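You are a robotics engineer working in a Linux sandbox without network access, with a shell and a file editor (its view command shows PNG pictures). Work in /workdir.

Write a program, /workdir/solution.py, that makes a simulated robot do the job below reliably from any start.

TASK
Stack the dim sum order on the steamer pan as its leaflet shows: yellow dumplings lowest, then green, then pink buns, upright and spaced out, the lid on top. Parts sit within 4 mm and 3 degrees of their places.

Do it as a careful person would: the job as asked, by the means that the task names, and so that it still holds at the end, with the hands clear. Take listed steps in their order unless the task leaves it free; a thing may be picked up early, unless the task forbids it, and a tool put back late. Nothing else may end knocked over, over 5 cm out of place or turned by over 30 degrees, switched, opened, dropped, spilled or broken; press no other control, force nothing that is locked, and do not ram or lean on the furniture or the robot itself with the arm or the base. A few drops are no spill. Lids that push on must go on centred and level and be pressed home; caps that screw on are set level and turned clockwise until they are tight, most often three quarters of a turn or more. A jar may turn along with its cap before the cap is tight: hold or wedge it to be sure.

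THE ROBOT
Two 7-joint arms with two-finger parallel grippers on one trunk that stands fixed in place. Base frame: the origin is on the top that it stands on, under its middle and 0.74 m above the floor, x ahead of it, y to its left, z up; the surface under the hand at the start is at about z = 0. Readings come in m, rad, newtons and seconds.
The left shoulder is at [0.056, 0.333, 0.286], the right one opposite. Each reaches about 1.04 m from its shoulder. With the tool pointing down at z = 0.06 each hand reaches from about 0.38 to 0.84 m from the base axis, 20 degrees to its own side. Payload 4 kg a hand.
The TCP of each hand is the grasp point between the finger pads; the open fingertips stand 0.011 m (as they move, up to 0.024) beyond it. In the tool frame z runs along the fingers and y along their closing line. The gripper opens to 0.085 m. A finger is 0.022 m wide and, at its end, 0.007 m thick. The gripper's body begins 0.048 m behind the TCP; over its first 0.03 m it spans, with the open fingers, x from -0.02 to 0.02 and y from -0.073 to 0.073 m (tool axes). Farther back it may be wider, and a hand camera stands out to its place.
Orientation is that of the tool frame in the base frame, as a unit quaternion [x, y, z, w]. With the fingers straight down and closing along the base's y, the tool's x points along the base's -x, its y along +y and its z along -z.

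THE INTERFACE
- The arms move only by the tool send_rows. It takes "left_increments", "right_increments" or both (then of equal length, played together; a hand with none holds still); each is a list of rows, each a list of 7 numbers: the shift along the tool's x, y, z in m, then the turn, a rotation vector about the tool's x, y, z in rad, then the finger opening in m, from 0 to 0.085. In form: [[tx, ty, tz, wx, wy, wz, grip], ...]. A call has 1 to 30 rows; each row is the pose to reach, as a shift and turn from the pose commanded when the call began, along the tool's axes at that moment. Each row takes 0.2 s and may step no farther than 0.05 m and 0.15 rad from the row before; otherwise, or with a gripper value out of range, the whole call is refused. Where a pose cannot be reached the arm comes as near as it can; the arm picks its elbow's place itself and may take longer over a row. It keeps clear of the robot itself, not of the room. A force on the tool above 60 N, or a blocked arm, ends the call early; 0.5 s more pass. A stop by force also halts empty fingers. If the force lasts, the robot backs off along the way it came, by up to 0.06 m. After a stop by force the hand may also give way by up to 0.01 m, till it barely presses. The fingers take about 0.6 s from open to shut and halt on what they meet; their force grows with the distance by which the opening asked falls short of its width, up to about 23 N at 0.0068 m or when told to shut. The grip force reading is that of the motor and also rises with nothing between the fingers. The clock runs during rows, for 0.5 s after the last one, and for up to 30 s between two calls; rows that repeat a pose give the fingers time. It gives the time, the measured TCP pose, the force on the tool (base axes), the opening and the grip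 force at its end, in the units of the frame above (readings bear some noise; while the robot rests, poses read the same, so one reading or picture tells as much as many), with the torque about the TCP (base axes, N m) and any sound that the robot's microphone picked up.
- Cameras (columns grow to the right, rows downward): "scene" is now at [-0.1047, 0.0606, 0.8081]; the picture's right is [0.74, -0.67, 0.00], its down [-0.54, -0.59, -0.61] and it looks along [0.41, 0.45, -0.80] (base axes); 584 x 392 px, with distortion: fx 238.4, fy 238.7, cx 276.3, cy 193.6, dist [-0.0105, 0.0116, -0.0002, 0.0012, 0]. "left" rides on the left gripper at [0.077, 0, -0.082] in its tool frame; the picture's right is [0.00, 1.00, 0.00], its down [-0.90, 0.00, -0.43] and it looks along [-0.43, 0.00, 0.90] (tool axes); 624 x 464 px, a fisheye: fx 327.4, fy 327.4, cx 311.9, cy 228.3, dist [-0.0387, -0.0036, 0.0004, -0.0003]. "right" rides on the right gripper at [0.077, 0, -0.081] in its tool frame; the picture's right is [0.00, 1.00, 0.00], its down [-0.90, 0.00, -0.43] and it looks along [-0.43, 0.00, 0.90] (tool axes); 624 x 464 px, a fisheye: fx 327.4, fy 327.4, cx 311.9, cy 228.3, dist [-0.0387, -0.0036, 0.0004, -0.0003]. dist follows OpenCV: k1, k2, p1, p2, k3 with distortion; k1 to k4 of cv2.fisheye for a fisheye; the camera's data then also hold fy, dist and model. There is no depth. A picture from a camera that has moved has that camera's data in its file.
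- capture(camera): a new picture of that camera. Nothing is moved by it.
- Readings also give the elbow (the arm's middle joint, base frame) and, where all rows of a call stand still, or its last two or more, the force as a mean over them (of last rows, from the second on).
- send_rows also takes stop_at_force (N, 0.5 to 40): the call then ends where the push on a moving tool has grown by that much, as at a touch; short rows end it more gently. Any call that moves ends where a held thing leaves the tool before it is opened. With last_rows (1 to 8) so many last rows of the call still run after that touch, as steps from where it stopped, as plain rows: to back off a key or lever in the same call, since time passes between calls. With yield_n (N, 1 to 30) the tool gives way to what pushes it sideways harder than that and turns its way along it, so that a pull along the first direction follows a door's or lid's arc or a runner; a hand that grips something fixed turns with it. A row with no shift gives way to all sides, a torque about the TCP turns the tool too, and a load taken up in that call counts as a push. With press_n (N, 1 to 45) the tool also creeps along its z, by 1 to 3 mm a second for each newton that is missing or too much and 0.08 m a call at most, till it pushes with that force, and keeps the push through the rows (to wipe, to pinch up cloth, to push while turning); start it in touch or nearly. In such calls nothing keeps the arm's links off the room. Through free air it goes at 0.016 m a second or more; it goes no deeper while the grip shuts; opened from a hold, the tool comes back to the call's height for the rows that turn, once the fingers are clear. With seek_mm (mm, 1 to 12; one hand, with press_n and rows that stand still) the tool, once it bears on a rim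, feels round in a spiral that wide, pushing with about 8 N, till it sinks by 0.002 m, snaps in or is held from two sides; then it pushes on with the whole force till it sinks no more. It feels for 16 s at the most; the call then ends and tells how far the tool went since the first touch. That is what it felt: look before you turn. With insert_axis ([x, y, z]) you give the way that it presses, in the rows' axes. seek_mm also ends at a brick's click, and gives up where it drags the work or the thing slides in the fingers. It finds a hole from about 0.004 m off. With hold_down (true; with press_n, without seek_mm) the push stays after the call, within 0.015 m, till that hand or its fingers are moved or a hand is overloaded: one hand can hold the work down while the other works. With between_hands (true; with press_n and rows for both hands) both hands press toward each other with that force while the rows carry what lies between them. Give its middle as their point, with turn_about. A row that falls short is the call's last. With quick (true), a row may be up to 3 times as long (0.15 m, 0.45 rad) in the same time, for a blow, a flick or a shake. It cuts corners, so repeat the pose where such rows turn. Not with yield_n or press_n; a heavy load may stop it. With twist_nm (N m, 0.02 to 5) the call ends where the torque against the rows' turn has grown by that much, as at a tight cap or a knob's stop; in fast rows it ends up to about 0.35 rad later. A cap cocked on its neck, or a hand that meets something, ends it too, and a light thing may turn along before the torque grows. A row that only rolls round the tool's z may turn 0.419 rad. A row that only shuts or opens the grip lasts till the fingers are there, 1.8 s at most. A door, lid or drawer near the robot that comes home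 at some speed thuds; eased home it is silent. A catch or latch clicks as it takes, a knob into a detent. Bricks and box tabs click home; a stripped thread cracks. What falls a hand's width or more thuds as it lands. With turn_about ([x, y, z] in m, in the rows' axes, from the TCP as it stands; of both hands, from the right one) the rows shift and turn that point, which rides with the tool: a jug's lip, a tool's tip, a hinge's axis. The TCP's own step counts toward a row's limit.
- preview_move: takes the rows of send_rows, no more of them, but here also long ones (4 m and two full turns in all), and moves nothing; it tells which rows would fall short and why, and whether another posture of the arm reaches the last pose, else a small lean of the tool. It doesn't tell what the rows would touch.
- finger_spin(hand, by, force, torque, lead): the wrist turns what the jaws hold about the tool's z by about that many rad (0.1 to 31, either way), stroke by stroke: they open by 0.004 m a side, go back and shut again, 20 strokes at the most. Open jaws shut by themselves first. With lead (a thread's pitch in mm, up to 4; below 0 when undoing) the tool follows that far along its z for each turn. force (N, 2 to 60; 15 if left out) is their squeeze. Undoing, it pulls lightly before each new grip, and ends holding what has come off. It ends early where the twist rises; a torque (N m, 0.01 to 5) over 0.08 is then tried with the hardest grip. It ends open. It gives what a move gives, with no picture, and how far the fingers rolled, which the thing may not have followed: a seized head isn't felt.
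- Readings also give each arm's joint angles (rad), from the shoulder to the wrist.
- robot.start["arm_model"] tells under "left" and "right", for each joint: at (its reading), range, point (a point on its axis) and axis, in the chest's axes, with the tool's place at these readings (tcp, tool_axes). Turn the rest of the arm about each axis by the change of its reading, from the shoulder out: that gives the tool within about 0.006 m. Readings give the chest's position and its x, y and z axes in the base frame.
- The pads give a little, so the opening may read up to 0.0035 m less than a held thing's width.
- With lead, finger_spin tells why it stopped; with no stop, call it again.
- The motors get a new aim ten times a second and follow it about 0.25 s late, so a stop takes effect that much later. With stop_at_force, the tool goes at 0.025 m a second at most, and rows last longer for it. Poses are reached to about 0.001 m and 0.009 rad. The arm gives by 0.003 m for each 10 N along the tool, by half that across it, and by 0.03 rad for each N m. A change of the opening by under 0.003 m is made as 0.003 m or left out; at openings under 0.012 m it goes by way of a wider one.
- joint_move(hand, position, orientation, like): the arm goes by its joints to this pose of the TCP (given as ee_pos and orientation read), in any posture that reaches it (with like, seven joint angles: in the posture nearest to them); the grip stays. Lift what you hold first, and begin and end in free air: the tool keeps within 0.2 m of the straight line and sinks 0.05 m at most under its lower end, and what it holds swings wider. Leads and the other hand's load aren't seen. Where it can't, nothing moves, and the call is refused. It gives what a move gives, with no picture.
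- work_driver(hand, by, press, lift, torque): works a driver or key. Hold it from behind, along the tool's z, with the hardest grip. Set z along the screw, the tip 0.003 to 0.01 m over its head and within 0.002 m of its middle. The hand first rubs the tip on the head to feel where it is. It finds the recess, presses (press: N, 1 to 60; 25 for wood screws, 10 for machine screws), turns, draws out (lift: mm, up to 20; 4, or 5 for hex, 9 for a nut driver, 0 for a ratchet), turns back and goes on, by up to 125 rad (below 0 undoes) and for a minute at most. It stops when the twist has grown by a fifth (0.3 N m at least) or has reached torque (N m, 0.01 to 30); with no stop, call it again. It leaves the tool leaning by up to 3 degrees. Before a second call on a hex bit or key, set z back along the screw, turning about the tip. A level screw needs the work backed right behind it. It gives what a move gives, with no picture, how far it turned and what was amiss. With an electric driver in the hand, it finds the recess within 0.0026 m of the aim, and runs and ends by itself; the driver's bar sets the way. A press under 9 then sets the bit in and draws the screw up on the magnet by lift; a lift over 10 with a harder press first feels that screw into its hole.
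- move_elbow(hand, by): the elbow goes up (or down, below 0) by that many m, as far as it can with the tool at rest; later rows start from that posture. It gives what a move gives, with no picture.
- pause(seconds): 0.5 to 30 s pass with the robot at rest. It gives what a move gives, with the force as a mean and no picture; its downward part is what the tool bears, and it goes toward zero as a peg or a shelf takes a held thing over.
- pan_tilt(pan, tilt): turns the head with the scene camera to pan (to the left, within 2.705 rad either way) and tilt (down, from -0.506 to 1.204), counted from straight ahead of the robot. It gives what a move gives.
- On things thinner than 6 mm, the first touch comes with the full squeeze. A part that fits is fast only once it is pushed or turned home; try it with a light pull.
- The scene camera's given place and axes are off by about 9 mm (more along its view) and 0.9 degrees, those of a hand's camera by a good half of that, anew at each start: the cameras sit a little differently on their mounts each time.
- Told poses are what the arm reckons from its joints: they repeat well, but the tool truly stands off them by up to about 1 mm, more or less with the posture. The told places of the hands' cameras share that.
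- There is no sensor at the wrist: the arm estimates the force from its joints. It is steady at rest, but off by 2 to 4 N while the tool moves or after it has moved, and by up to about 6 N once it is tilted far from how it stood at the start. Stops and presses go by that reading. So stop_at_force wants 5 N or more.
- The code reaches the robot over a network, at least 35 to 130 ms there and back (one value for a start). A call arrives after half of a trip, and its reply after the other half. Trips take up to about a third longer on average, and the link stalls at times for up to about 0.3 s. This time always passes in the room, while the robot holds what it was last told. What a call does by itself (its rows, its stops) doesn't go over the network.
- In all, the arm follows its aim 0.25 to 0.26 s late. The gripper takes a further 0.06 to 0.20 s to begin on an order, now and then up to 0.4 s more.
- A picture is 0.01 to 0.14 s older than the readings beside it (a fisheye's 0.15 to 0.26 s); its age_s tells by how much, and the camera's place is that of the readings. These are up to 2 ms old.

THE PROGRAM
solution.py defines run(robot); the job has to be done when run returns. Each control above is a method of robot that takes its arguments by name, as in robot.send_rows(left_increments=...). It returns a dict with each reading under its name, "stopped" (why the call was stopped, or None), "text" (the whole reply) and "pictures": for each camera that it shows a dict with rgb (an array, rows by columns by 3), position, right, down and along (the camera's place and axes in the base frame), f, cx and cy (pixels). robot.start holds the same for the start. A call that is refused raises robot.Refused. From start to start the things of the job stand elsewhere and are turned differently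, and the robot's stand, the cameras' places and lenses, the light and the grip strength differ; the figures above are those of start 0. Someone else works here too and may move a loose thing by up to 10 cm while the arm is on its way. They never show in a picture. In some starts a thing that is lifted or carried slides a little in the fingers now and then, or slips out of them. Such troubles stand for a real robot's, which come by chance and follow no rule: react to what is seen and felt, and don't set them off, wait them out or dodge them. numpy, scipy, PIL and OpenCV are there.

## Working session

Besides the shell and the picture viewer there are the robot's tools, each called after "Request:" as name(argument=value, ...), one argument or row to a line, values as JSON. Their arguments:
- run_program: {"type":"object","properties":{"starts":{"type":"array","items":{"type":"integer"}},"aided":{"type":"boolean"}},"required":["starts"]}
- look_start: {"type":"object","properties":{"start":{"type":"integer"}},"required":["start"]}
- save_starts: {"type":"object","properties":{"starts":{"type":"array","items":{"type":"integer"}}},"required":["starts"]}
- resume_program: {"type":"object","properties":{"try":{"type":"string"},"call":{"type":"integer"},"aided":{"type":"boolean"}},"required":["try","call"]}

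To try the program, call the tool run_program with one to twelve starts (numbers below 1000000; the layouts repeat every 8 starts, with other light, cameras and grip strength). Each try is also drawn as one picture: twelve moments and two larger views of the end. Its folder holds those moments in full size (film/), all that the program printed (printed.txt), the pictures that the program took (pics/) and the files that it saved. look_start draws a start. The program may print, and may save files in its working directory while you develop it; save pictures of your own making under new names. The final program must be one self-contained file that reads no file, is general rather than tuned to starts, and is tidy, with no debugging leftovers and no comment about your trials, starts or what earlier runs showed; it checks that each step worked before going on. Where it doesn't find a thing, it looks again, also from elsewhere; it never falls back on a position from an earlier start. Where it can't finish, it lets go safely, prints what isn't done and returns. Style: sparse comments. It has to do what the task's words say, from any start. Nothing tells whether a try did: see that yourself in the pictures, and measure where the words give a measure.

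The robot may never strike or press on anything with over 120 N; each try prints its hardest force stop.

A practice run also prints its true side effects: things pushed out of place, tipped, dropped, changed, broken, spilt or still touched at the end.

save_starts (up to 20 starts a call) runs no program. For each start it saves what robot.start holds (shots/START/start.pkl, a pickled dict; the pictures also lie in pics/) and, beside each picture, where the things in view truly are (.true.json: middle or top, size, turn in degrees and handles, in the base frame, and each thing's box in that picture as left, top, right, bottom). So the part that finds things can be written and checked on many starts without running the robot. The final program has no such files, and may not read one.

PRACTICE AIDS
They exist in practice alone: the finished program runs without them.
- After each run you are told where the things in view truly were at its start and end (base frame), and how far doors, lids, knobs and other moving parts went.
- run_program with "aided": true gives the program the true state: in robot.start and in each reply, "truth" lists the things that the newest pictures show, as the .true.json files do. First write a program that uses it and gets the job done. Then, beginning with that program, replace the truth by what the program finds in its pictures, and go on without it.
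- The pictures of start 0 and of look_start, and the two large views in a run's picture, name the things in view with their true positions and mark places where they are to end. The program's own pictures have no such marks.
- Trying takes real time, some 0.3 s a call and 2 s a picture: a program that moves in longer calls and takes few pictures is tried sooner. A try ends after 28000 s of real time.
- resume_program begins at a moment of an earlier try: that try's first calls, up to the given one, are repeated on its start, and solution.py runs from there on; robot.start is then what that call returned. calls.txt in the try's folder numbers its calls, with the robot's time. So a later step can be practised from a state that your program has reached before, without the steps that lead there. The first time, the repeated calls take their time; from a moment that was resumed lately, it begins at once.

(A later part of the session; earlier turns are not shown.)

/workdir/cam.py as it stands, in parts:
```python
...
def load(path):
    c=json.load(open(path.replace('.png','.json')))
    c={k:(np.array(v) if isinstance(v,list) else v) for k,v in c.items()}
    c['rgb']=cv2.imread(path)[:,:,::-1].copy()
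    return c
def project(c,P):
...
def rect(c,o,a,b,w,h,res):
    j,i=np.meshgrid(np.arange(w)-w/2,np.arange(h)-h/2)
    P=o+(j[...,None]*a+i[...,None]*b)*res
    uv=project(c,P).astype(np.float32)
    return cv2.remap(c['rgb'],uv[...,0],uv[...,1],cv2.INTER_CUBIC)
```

View /workdir/v/b.png

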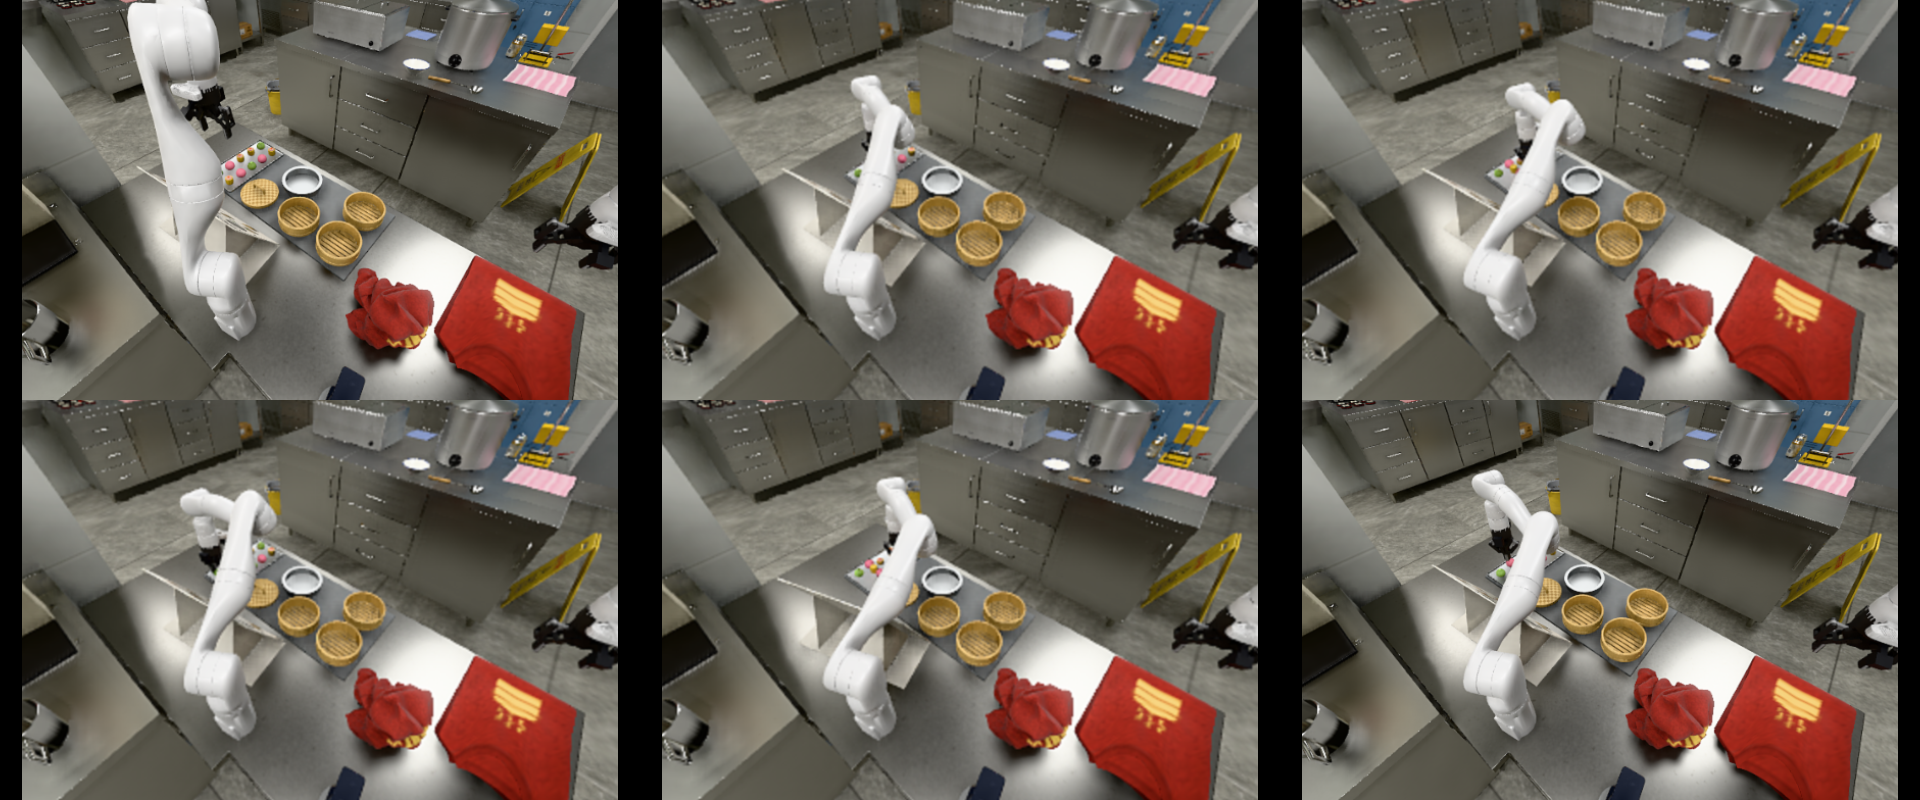

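```bash
cd /workdir; ls; ls runs | tail -30; cat lib1.py; cat cam.py; cat e5.py; nproc; free -g
```

```text
cam.py
e1.py
e2.py
e3.py
e4.py
e5.py
e6.py
e7.py
lib0.py
lib1.py
mk.sh
pics
runs
shots
solution.py
start0
v
002_start1
003_start1
004_start1
005_start3
006_start3
008_start10
008_start33
008_start8
009_start10
010_start10
010_start18
010_start22
010_start26
010_start34
010_start8
import numpy as np, cv2, pickle, json
from scipy.spatial.transform import Rotation as Rot
def wrap(a): return (a+np.pi)%(2*np.pi)-np.pi
def pose(yaw,tilt=0.):
    c,s=np.cos(yaw),np.sin(yaw)
    return np.array([[c,s,0],[s,-c,0],[0,0,-1.]])@Rot.from_rotvec([0,tilt,0]).as_matrix()
class Arm:
    def __init__(s,robot,hand):
        s.r=robot;s.h=hand;s.last=robot.start;s.grip=min(.085,s.last[hand+'_opening'])
        m=robot.start.get('arm_model'); s.sh=np.array([.06,.33 if hand=='left' else -.33]); s.sync()
    def __getitem__(s,k): return s.last[s.h+'_'+k]
    def meas(s): return np.array(s['ee_pos']),Rot.from_quat(s['orientation']).as_matrix()
    def sync(s):
        s.p,s.R=s.meas(); s.yaw=np.arctan2(s.R[0,1],-s.R[1,1]); s.tilt=np.arctan2(s.R[:,2]@[np.cos(s.yaw),np.sin(s.yaw),0],-s.R[2,2])
    def head(s,p): return np.arctan2(p[1]-s.sh[1],p[0]-s.sh[0])
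    def move(s,p=None,yaw=None,tilt=None,grip=None,v=0.035,w=0.13,hold=0,**kw):
        p=s.p if p is None else np.array(p,float)
        tilt=s.tilt if tilt is None else tilt
        if yaw is None: yaw=s.yaw
        else:
            q7=s['joint angles'][6]; dh=wrap(s.head(p)-s.head(s.p))
            d=wrap(yaw-s.yaw)
            d=min([d,d-2*np.pi,d+2*np.pi],key=lambda d:abs(q7-(d-dh)))
            yaw=s.yaw+d
        if grip is not None: s.grip=grip
        p0,y0,t0=s.p.copy(),s.yaw,s.tilt
        n=int(max(1,np.ceil(np.linalg.norm(p-p0)/v),np.ceil(np.hypot(yaw-y0,tilt-t0)/w)))
        P=[(p0+(p-p0)*i/n,y0+(yaw-y0)*i/n,t0+(tilt-t0)*i/n) for i in range(1,n+1)]
        P+=[P[-1]]*hold
        while P:
            Q,P=P[:22],P[22:]
            rows=[[*map(float,s.R.T@(a-s.p)),*map(float,Rot.from_matrix(s.R.T@pose(b,c)).as_rotvec()),float(s.grip)] for a,b,c in Q]
            s.last=s.r.send_rows(**{s.h+'_increments':rows},**kw)
            s.p,s.yaw,s.tilt=Q[-1]; s.R=pose(s.yaw,s.tilt)
            if s.last['stopped']:
                print('stopped',s.last['stopped']); s.sync(); break
        return s.last
    def info(s,tag=''):
        p,R=s.meas()
        print(tag,'t',s.last['time_s'],'p',np.round(p,4),'err',np.round((p-s.p)*1e3,1),'rot',np.round(Rot.from_matrix(R@s.R.T).as_rotvec()*1e3,1),'F',s['contact_force'],'op',s['opening'],'gf',s['grip_force'],'q',np.round(s['joint angles'],2))
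def things(r,name):
    return [t for t in r.get('truth',[]) if name in t['name']]
import numpy as np, cv2, json
def load(path):
    c=json.load(open(path.replace('.png','.json')))
    c={k:(np.array(v) if isinstance(v,list) else v) for k,v in c.items()}
    c['rgb']=cv2.imread(path)[:,:,::-1].copy()
    return c
def project(c,P):
    P=np.asarray(P,float); d=P-c['position']
    x,y,z=d@c['right'],d@c['down'],d@c['along']
    k=c['dist']
    if c['model']=='fisheye':
        r=np.hypot(x,y)+1e-12; t=np.arctan2(r,z); t2=t*t
        s=t*(1+t2*(k[0]+t2*(k[1]+t2*(k[2]+t2*k[3]))))/r
        u,v=x*s,y*s
    else:
        x,y=x/z,y/z; r2=x*x+y*y; s=1+r2*(k[0]+r2*(k[1]+r2*k[4]))
        u=x*s+2*k[2]*x*y+k[3]*(r2+2*x*x); v=y*s+k[2]*(r2+2*y*y)+2*k[3]*x*y
    return np.stack([u*c['f']+c['cx'],v*c['fy']+c['cy']],-1)
def rect(c,o,a,b,w,h,res):
    j,i=np.meshgrid(np.arange(w)-w/2,np.arange(h)-h/2)
    P=o+(j[...,None]*a+i[...,None]*b)*res
    uv=project(c,P).astype(np.float32)
    return cv2.remap(c['rgb'],uv[...,0],uv[...,1],cv2.INTER_CUBIC)
def run(robot):
    L=Arm(robot,'left'); Rr=Arm(robot,'right')
    log=[]
    Rr.move([Rr.p[0],Rr.p[1],0.35]); pk=np.array([0.40,-0.57,0.35]); Rr.move(pk,yaw=Rr.head(pk)-2.0); Rr.info('R')
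    L.move([L.p[0],L.p[1],0.35])
    T={}
    def shot(tag):
        r=robot.capture(camera='left'); c=r['pictures']['left']
        log.append((tag,{k:v for k,v in c.items()},r['truth'],L.meas(),L['opening'])); T['t']=r['truth']; return r
    def ts(name): return [np.array(t['centre']) for t in T['t'] if name in t['name']]
    SH=np.array([.056,.333,.286])
    def reach(p,yaw,tilt): return np.linalg.norm(p-0.3095*pose(yaw,tilt)[:,2]-SH)
    def view(t,h,yaw,tag):
        for tilt in np.arange(0,.6,.05):
            R=pose(yaw,tilt); ax=np.array([np.cos(yaw),np.sin(yaw),0])*min(0,-.25+tilt)+[0,0,-1]
            p=np.array(t)-ax*h-R@np.array([.077,0,-.082])
            if reach(p,yaw,tilt)<.715: break
        L.move(p,yaw,tilt,hold=2); return shot(tag)
    T['t']=robot.start['truth']
    by=np.radians([t['yaw'] for t in T['t'] if 'basket' in t['name']][0]); ex=np.array([np.cos(by),np.sin(by),0]); ey=np.array([-ex[1],ex[0],0])
    B=sorted(ts('basket'),key=lambda b:-b@ex); b0=B[0]
    pan=b0+ex*0.109-ey*0.147; pan[2]=0.052
    lid=b0+ex*0.205; lid[2]=.04
    tray=b0+ex*0.387-ey*0.089; tray[2]=.03
    food={k:[] for k in ['pork','chive','peach']}
    mid=b0+ex*.1-ey*.08; mid[2]=.05
    view(mid,.38,by-np.pi/2,'over')
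    h0=L.head(tray)
    for dy,h in [(0,.17),(1.4,.22),(-1.2,.22),(-2.3,.2),(0,.28)]:
        view(tray-0.04*np.array([np.cos(h0),np.sin(h0),0]),h,h0+dy,'tray')
        for k in food:
            if len(ts(k))>len(food[k]): food[k]=ts(k)
    view(lid,.2,by,'lid'); view(pan,.2,by-np.pi/2,'pan')
    def nearest(name,p,r=0.12):
        c=[t for t in ts(name) if np.linalg.norm((t-p)[:2])<r]
        return min(c,key=lambda t:np.linalg.norm((t-p)[:2])) if c else np.array(p)
    def state(name,p): return [(t['centre'],t['yaw'],t['tilt']) for t in T['t'] if name in t['name'] and np.linalg.norm((t['centre']-p)[:2])<0.08]
    pan[:2]=nearest('pan',pan)[:2]
    top=0.052
    for b,(kind,D,angs) in zip(B,[('pork',.033,[45,135,225,315]),('chive',.039,[90,210,330]),('peach',.043,[90,210,330])]):
        to=mid-b; a=np.arctan2(to[1],to[0])
        yaw=min([a+np.pi/2,a-np.pi/2],key=lambda y:abs(wrap(y-L.head(b)))+abs(wrap(y-L.head(pan))))
        L.move([L.p[0],L.p[1],max(L.p[2],top+.05)])
        view([b[0],b[1],.068],.22,yaw,'basket'); b=nearest('basket',b); off=np.array([np.cos(a),np.sin(a),0])*0.0703
        g=b+off
        L.move([g[0],g[1],0.11],grip=0.03); L.move([g[0],g[1],0.066],v=0.02,hold=1); shot('b_down')
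        L.move(grip=0.0,hold=3); shot('b_shut')
        L.move([g[0],g[1],top+0.056+0.025],v=0.02,hold=2); shot('b_lift'); print('lift',L['opening'],state('basket',b))
        g=pan+off
        L.move([g[0],g[1],L.p[2]],hold=2); shot('b_carry'); print('carry',L['opening'],state('basket',pan))
        L.move([g[0],g[1],top+0.056],v=0.01); L.move([g[0],g[1],top+0.043],v=0.002,stop_at_force=6); L.info('touch')
        L.move(grip=0.02,hold=2); top+=0.049
        L.move([g[0],g[1],top+.05]); L.move(grip=0.085)
        view([pan[0],pan[1],top],.2,yaw,'stack'); print('stack',state('basket',pan))
        for f,an in zip(sorted(food[kind],key=lambda f:np.linalg.norm(f-SH)),angs):
            yaw=L.head(f)
            for tilt in np.arange(0,.6,.05):
                R=pose(yaw,tilt)
                if reach(f+[0,0,.05],yaw,tilt)<.715: break
            def tcp(f,floor): 
                tip=floor+0.004+0.011*np.sin(tilt); s=(f[2]-tip)/np.cos(tilt)
                return f+R[:,2]*(s-0.023)
            g=tcp(f,.016)
            L.move([*(g-R[:,2]*.06)[:2],L.p[2]-0.03],yaw,tilt,grip=D+.01)
            L.move(g-R[:,2]*.06,hold=2); shot('f_pre'); f=nearest(kind,f,.05); g=tcp(f,.016)
            L.move(g,v=.015,hold=2); shot('f_down')
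            L.move(grip=D-.005,hold=3); gf=L['grip_force']
            L.move(g+[0,0,.05],v=.02,hold=2); shot('f_lift'); print(kind,round(tilt,2),gf,L['opening'],L['grip_force'],f,state(kind,f)[:3])
            a=by+np.radians(an); t=pan+0.0343*np.array([np.cos(a),np.sin(a),0]); t[2]=top-0.056+0.014+f[2]-0.016
            y2=a+np.pi if (tilt==0 and abs(wrap(a+np.pi-L.head(pan)))<2.6) else a
            if abs(wrap(y2-L.head(pan)))>2.8: y2=L.head(pan)+2.8*np.sign(wrap(y2-L.head(pan)))
            g2=t+pose(y2,tilt)@R.T@(g-f)
            L.move([g[0],g[1],top+.045]); L.move([g2[0],g2[1],top+.045],y2,hold=2); shot('f_carry'); print('   carry',state(kind,t),np.round(t,4))
            L.move(g2,v=.012,hold=2); shot('f_set'); print('   set',L['contact_force'],state(kind,t))
            L.move(grip=D+.006,hold=2); L.move([g2[0],g2[1],top+.045],v=.02); L.move(grip=.085)
            view([pan[0],pan[1],top],.2,L.head(pan),'f_check'); print('   done',state(kind,t))
    L.move([lid[0],lid[1],top+.06],by); view(lid,.24,by,'lid'); lid=nearest('lid',lid)
    L.move([lid[0],lid[1],.12],grip=.04); L.move([lid[0],lid[1],.075],v=.02,hold=1); shot('l_down')
    L.move(grip=0,hold=3); shot('l_shut'); L.move([lid[0],lid[1],top+.09],v=.025,hold=2); shot('l_lift'); print('lid',L['opening'],state('lid',lid))
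    L.move([pan[0],pan[1],top+.09],hold=2); shot('l_carry'); L.move([pan[0],pan[1],top+.066]); L.move([pan[0],pan[1],top+.05],v=.002,stop_at_force=6); L.info('touch')
    L.move(grip=.04,hold=2); L.move(L.p+[0,0,.06]); L.move(grip=.085); view([pan[0],pan[1],top+.02],.2,by,'l_check'); print('lid',state('lid',pan),state('basket',pan),state('pan',pan))
    pickle.dump(log,open('log.pkl','wb'))
2
               total        used        free      shared  buff/cache   available
Mem:               3           0           3           0           0           3
Swap:              0           0           0
```

View /workdir/start0/pics/000_scene.png

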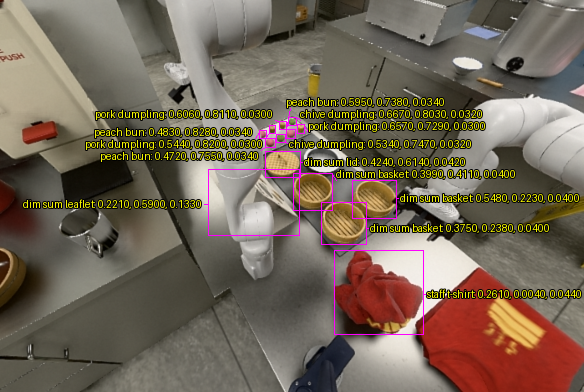

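```bash
cd /workdir; ls shots/5 shots/5/pics; python3 -c "
import cv2,glob,numpy as np
ims=[]
for s in [0,1,10,3,4,5,6,7,13]:
    f=glob.glob(f'shots/{s}/pics/*scene.png')[0]
    im=cv2.imread(f); cv2.putText(im,str(s),(10,30),0,1,(0,255,0),2); ims.append(cv2.resize(im,(584,392)))
cv2.imwrite('v/a.png',np.vstack([np.hstack(ims[i:i+3]) for i in (0,3,6)]))
"; cat shots/5/pics/*scene*true.json | head -c 3000
```

```text
shots/5:
pics
start.pkl

shots/5/pics:
000_left.json
000_left.png
000_left.true.json
000_right.json
000_right.png
000_right.true.json
000_scene.json
000_scene.png
000_scene.true.json
{"time_s": 0.0, "things": [{"name": "dim sum basket", "centre": [0.601, 0.106, 0.04], "size": [0.148, 0.148, 0.056], "yaw": 78.0, "tilt": 0, "foot_top_z": [0.012, 0.068], "box": [327, 219, 361, 232]}, {"name": "pork dumpling", "centre": [0.738, 0.605, 0.03], "size": [0.033, 0.031, 0.028], "yaw": 79.0, "tilt": 0, "foot_top_z": [0.016, 0.044], "box": [247, 145, 254, 155]}, {"name": "pork dumpling", "centre": [0.631, 0.702, 0.03], "size": [0.033, 0.031, 0.028], "yaw": 179.0, "tilt": 0, "foot_top_z": [0.016, 0.044], "box": [215, 152, 223, 162]}, {"name": "pork dumpling", "centre": [0.495, 0.653, 0.03], "size": [0.033, 0.031, 0.028], "yaw": -131.0, "tilt": 0, "foot_top_z": [0.016, 0.044], "box": [204, 174, 213, 184]}, {"name": "dim sum basket", "centre": [0.428, 0.13, 0.04], "size": [0.148, 0.148, 0.056], "yaw": 79.0, "tilt": 0, "foot_top_z": [0.012, 0.068], "box": [299, 223, 348, 270]}, {"name": "chive dumpling", "centre": [0.753, 0.677, 0.032], "size": [0.039, 0.037, 0.031], "yaw": 79.0, "tilt": 0, "foot_top_z": [0.016, 0.047], "box": [235, 140, 243, 148]}, {"name": "chive dumpling", "centre": [0.616, 0.629, 0.032], "size": [0.039, 0.037, 0.031], "yaw": 129.0, "tilt": 0, "foot_top_z":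 [0.016, 0.047], "box": [226, 161, 236, 169]}, {"name": "chive dumpling", "centre": [0.509, 0.726, 0.032], "size": [0.039, 0.037, 0.031], "yaw": 179.0, "tilt": 0, "foot_top_z": [0.016, 0.047], "box": [192, 167, 201, 177]}, {"name": "dim sum basket", "centre": [0.461, 0.302, 0.04], "size": [0.148, 0.148, 0.056], "yaw": 79.0, "tilt": 0, "foot_top_z": [0.012, 0.068], "box": [261, 221, 302, 239]}, {"name": "peach bun", "centre": [0.677, 0.617, 0.034], "size": [0.043, 0.041, 0.035], "yaw": 79.0, "tilt": 0, "foot_top_z": [0.016, 0.051], "box": [236, 153, 246, 161]}, {"name": "peach bun", "centre": [0.556, 0.641, 0.034], "size": [0.043, 0.041, 0.035], "yaw": 129.0, "tilt": 0, "foot_top_z": [0.016, 0.051], "box": [215, 167, 224, 177]}, {"name": "peach bun", "centre": [0.57, 0.714, 0.034], "size": [0.043, 0.041, 0.035], "yaw": 179.0, "tilt": 0, "foot_top_z": [0.016, 0.051], "box": [203, 160, 213, 169]}, {"name": "dim sum lid", "centre": [0.5, 0.504, 0.042], "size": [0.15, 0.15, 0.06], "yaw": 79.0, "tilt": 0, "foot_top_z": [0.012, 0.072], "handles": [[0.5, 0.504, 0.065]], "box": [220, 187, 226, 205]}, {"name": "staff t-shirt", "centre": [0.301, -0.097, 0.044], "corners": [[0.238, 0.019, 0.002], [0.224, -0.158, 0.061], [0.376, -0.184, 0.003], [0.393, 0.036, 0.007]], "top_z": 0.144, "own_corners": [[0.395, -0.106, 0.004], [0.287, -0.113, 0.002], [0.405, 0.014, 0.012], [0.358, -0.169, 0.001]], "lies_open": 0.12, "neck": [0.199, -0.043, 0.005], "box": [332, 271, 424, 357]}, {"name": "dim sum leaflet", "centre": [0.564, 0.354, 0.089], "size": [0.42, 0.193, 0.265], "yaw": 130.0, "tilt": 120, "foot_top_z": [-0.062, 0.239], "box": [221, 157, 352, 232]}, {"name": "dim sum board", "centre": [0.569, 0.393, 0.006], "size": [0.74, 0.34, 0.012], "yaw": 79.0, "tilt": 0, "foot_top_z": [0.0, 0.01
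```

View /workdir/v/a.png

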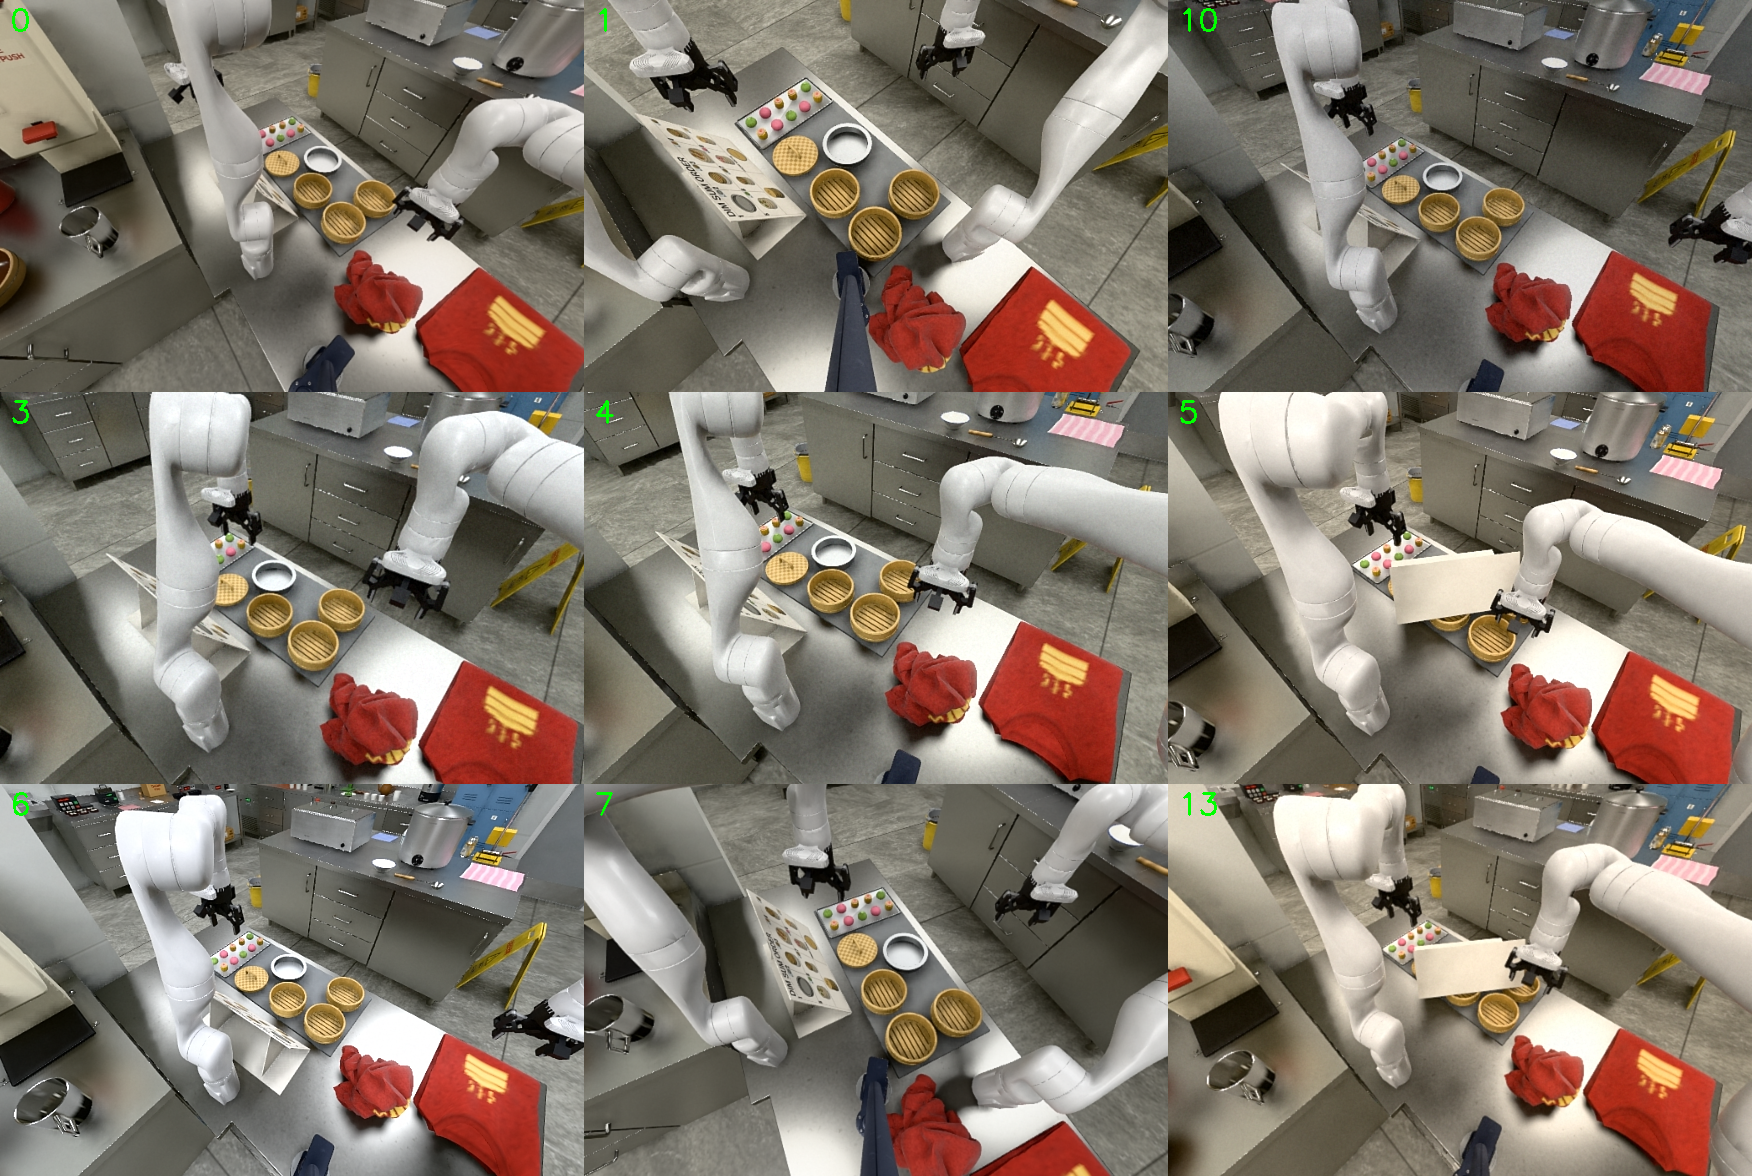

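```bash
cd /workdir; cat > mont.py <<'E'
import pickle,cv2,numpy as np,sys
def mont(ims,n,name,sc=1):
    ims=[cv2.resize(i,None,fx=sc,fy=sc,interpolation=cv2.INTER_AREA if sc<1 else cv2.INTER_CUBIC) for i in ims]
    H=max(i.shape[0] for i in ims);W=max(i.shape[1] for i in ims)
    ims=[np.pad(i if i.ndim==3 else np.dstack([i]*3),((0,H-i.shape[0]),(0,W-i.shape[1]),(0,0))) for i in ims]
    while len(ims)%n: ims.append(ims[0]*0)
    cv2.imwrite(name,np.vstack([np.hstack(ims[i:i+n]) for i in range(0,len(ims),n)])[:,:,::-1])
def lab(im,t):
    im=np.ascontiguousarray(im).copy(); cv2.putText(im,str(t),(4,16),0,.55,(0,255,255),2); return im
E
python3 -c "
from mont import *
L=pickle.load(open('runs/008_start10/log.pkl','rb'))
print([(i,l[0]) for i,l in enumerate(L)][:45])
want=['over','tray','lid','pan','basket','b_carry','stack','f_pre','f_carry']
ims=[]
for w in want:
    l=[l for l in L if l[0]==w][0 if w[:2]!='f_' else 3]; ims.append(lab(l[1]['rgb'],w))
mont(ims,3,'v/a.png')
"
```

```text
[(0, 'over'), (1, 'tray'), (2, 'tray'), (3, 'tray'), (4, 'tray'), (5, 'tray'), (6, 'lid'), (7, 'pan'), (8, 'basket'), (9, 'b_down'), (10, 'b_shut'), (11, 'b_lift'), (12, 'b_carry'), (13, 'stack'), (14, 'f_pre'), (15, 'f_down'), (16, 'f_lift'), (17, 'f_carry'), (18, 'f_set'), (19, 'f_check'), (20, 'f_pre'), (21, 'f_down'), (22, 'f_lift'), (23, 'f_carry'), (24, 'f_set'), (25, 'f_check'), (26, 'f_pre'), (27, 'f_down'), (28, 'f_lift'), (29, 'f_carry'), (30, 'f_set'), (31, 'f_check'), (32, 'f_pre'), (33, 'f_down'), (34, 'f_lift'), (35, 'f_carry'), (36, 'f_set'), (37, 'f_check'), (38, 'basket'), (39, 'b_down'), (40, 'b_shut'), (41, 'b_lift'), (42, 'b_carry'), (43, 'stack'), (44, 'f_pre')]
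```

View /workdir/v/a.png

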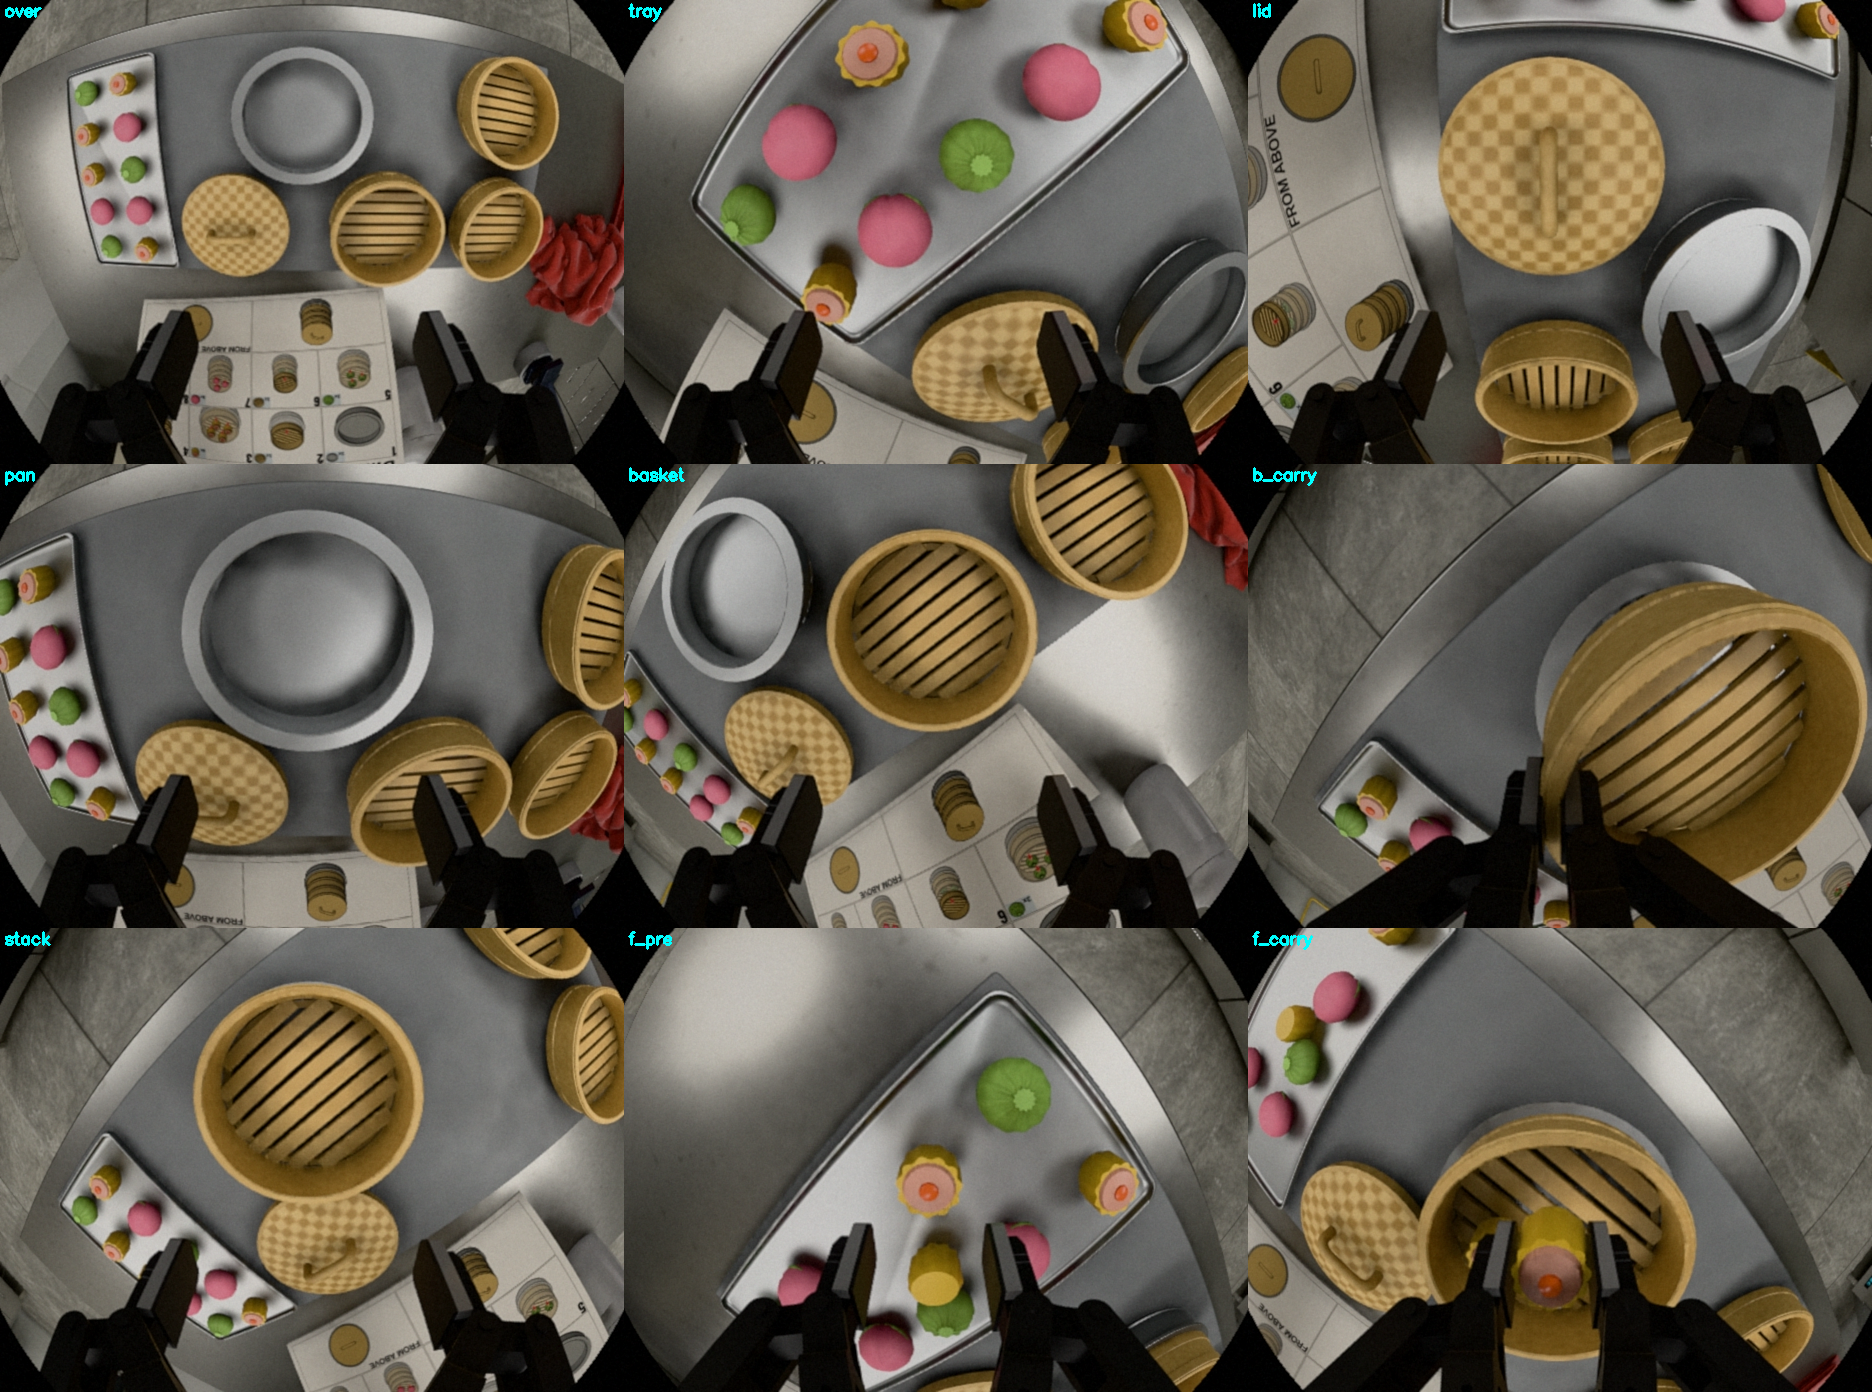

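```bash
cd /workdir; grep -E "^(lift|carry|stack|touch|lid)" runs/008_start10/printed.txt | cut -c1-170 | head -20; python3 -c "
from mont import *
from cam import *
ims=[]
for s in (8,10,33):
  L=pickle.load(open(f'runs/008_start{s}/log.pkl','rb'))
  if s==8: print({k:v for k,v in L[0][1].items() if k!='rgb'})
  for name in ('pork','chive','peach'):
    cand=[]
    for tag,c,tr,_,op in L:
      if tag not in('tray','f_check','lid','pan','stack'): continue
      for t in tr:
        if name in t['name']:
          P=np.array(t['centre']); d=P-c['position']; uv=project(c,P)
          if 40<uv[0]<584 and 40<uv[1]<290 and np.linalg.norm(d)<.3: cand.append((np.arccos(-d[2]/np.linalg.norm(d)),P[2]>.06,c,P))
    a=sorted([x for x in cand if not x[1]],key=lambda x:x[0]); b=[x for x in cand if x[1]]
    for x in (a[0],a[-1],(b or a)[-1]):
      c,P=x[2],x[3]; d=P-c['position']; d/=np.linalg.norm(d); r=np.cross(d,[0,0,1]); r/=np.linalg.norm(r); dn=np.cross(d,r)
      ims.append(lab(rect(c,P,r,dn,200,200,.00033),'%d %.0f'%(s,np.degrees(x[0]))))
mont(ims,9,'v/a.png')
"
```

```text
lift 0.0067 [([0.445, 0.35, 0.107], 78.0, 0)]
carry 0.0063 [([0.612, 0.427, 0.106], 81.0, 1)]
touch t 51.1 p [0.6666 0.4716 0.0994] err [0. 0. 0.] rot [0. 0. 0.] F [0.3, -1.4, 1.1] op 0.0063 gf 24.1 q [-0.41  0.97 -0.42  1.05  0.38  1.19  0.9 ]
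stack [([0.613, 0.427, 0.073], 81.0, 0)]
lift 0.0067 [([0.581, 0.152, 0.156], 78.0, 1)]
carry 0.0067 [([0.613, 0.427, 0.156], 79.0, 0), ([0.613, 0.427, 0.073], 81.0, 0)]
touch t 161.9 p [0.6028 0.4967 0.1471] err [0. 0. 0.] rot [0. 0. 0.] F [-0.7, -0.1, -0.9] op 0.0067 gf 24.7 q [-0.37  0.75 -0.13  1.28  0.1   1.12  0.1 ]
stack [([0.612, 0.427, 0.122], 79.0, 0), ([0.613, 0.427, 0.073], 81.0, 0)]
lift 0.0067 [([0.409, 0.179, 0.206], 78.0, 0)]
carry 0.0067 [([0.612, 0.427, 0.122], 79.0, 0), ([0.613, 0.427, 0.204], 79.0, 0), ([0.613, 0.427, 0.073], 81.0, 0)]
touch t 255.5 p [0.6455 0.489  0.1973] err [0. 0. 0.] rot [0. 0. 0.] F [0.2, -1.3, 1.8] op 0.0067 gf 24.3 q [-0.35  0.81 -0.19  1.    0.14  1.34  0.68]
stack [([0.612, 0.427, 0.122], 79.0, 0), ([0.613, 0.427, 0.171], 79.0, 0), ([0.613, 0.427, 0.073], 81.0, 0)]
lid 0.0101 [([0.477, 0.553, 0.256], 75.0, 0)]
touch t 351.4 p [0.5921 0.3997 0.2649] err [0. 0. 0.] rot [0. 0. 0.] F [-0.5, 0.4, 1.1] op 0.0101 gf 25.7 q [ 0.07  0.58  0.37  1.22 -0.2   1.37 -1.04]
lid [([0.603, 0.425, 0.227], 75.0, 8)] [([0.612, 0.427, 0.122], 79.0, 0), ([0.613, 0.427, 0.171], 79.0, 0), ([0.613, 0.427, 0.073], 81.0, 0)] [([0.612, 0.427, 0.032], 78.
{'position': array([0.5855, 0.4866, 0.429 ]), 'right': array([-0.1346, -0.9909, -0.0034]), 'down': array([-0.8955,  0.1201,  0.4285]), 'along': array([-0.4243,  0.0608, -0.9035]), 'f': 327.4, 'cx': 311.9, 'cy': 228.3, 'fy': 327.4, 'dist': array([-0.0387, -0.0036,  0.0004, -0.0003]), 'model': 'fisheye', 'age_s': 0.232}
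```

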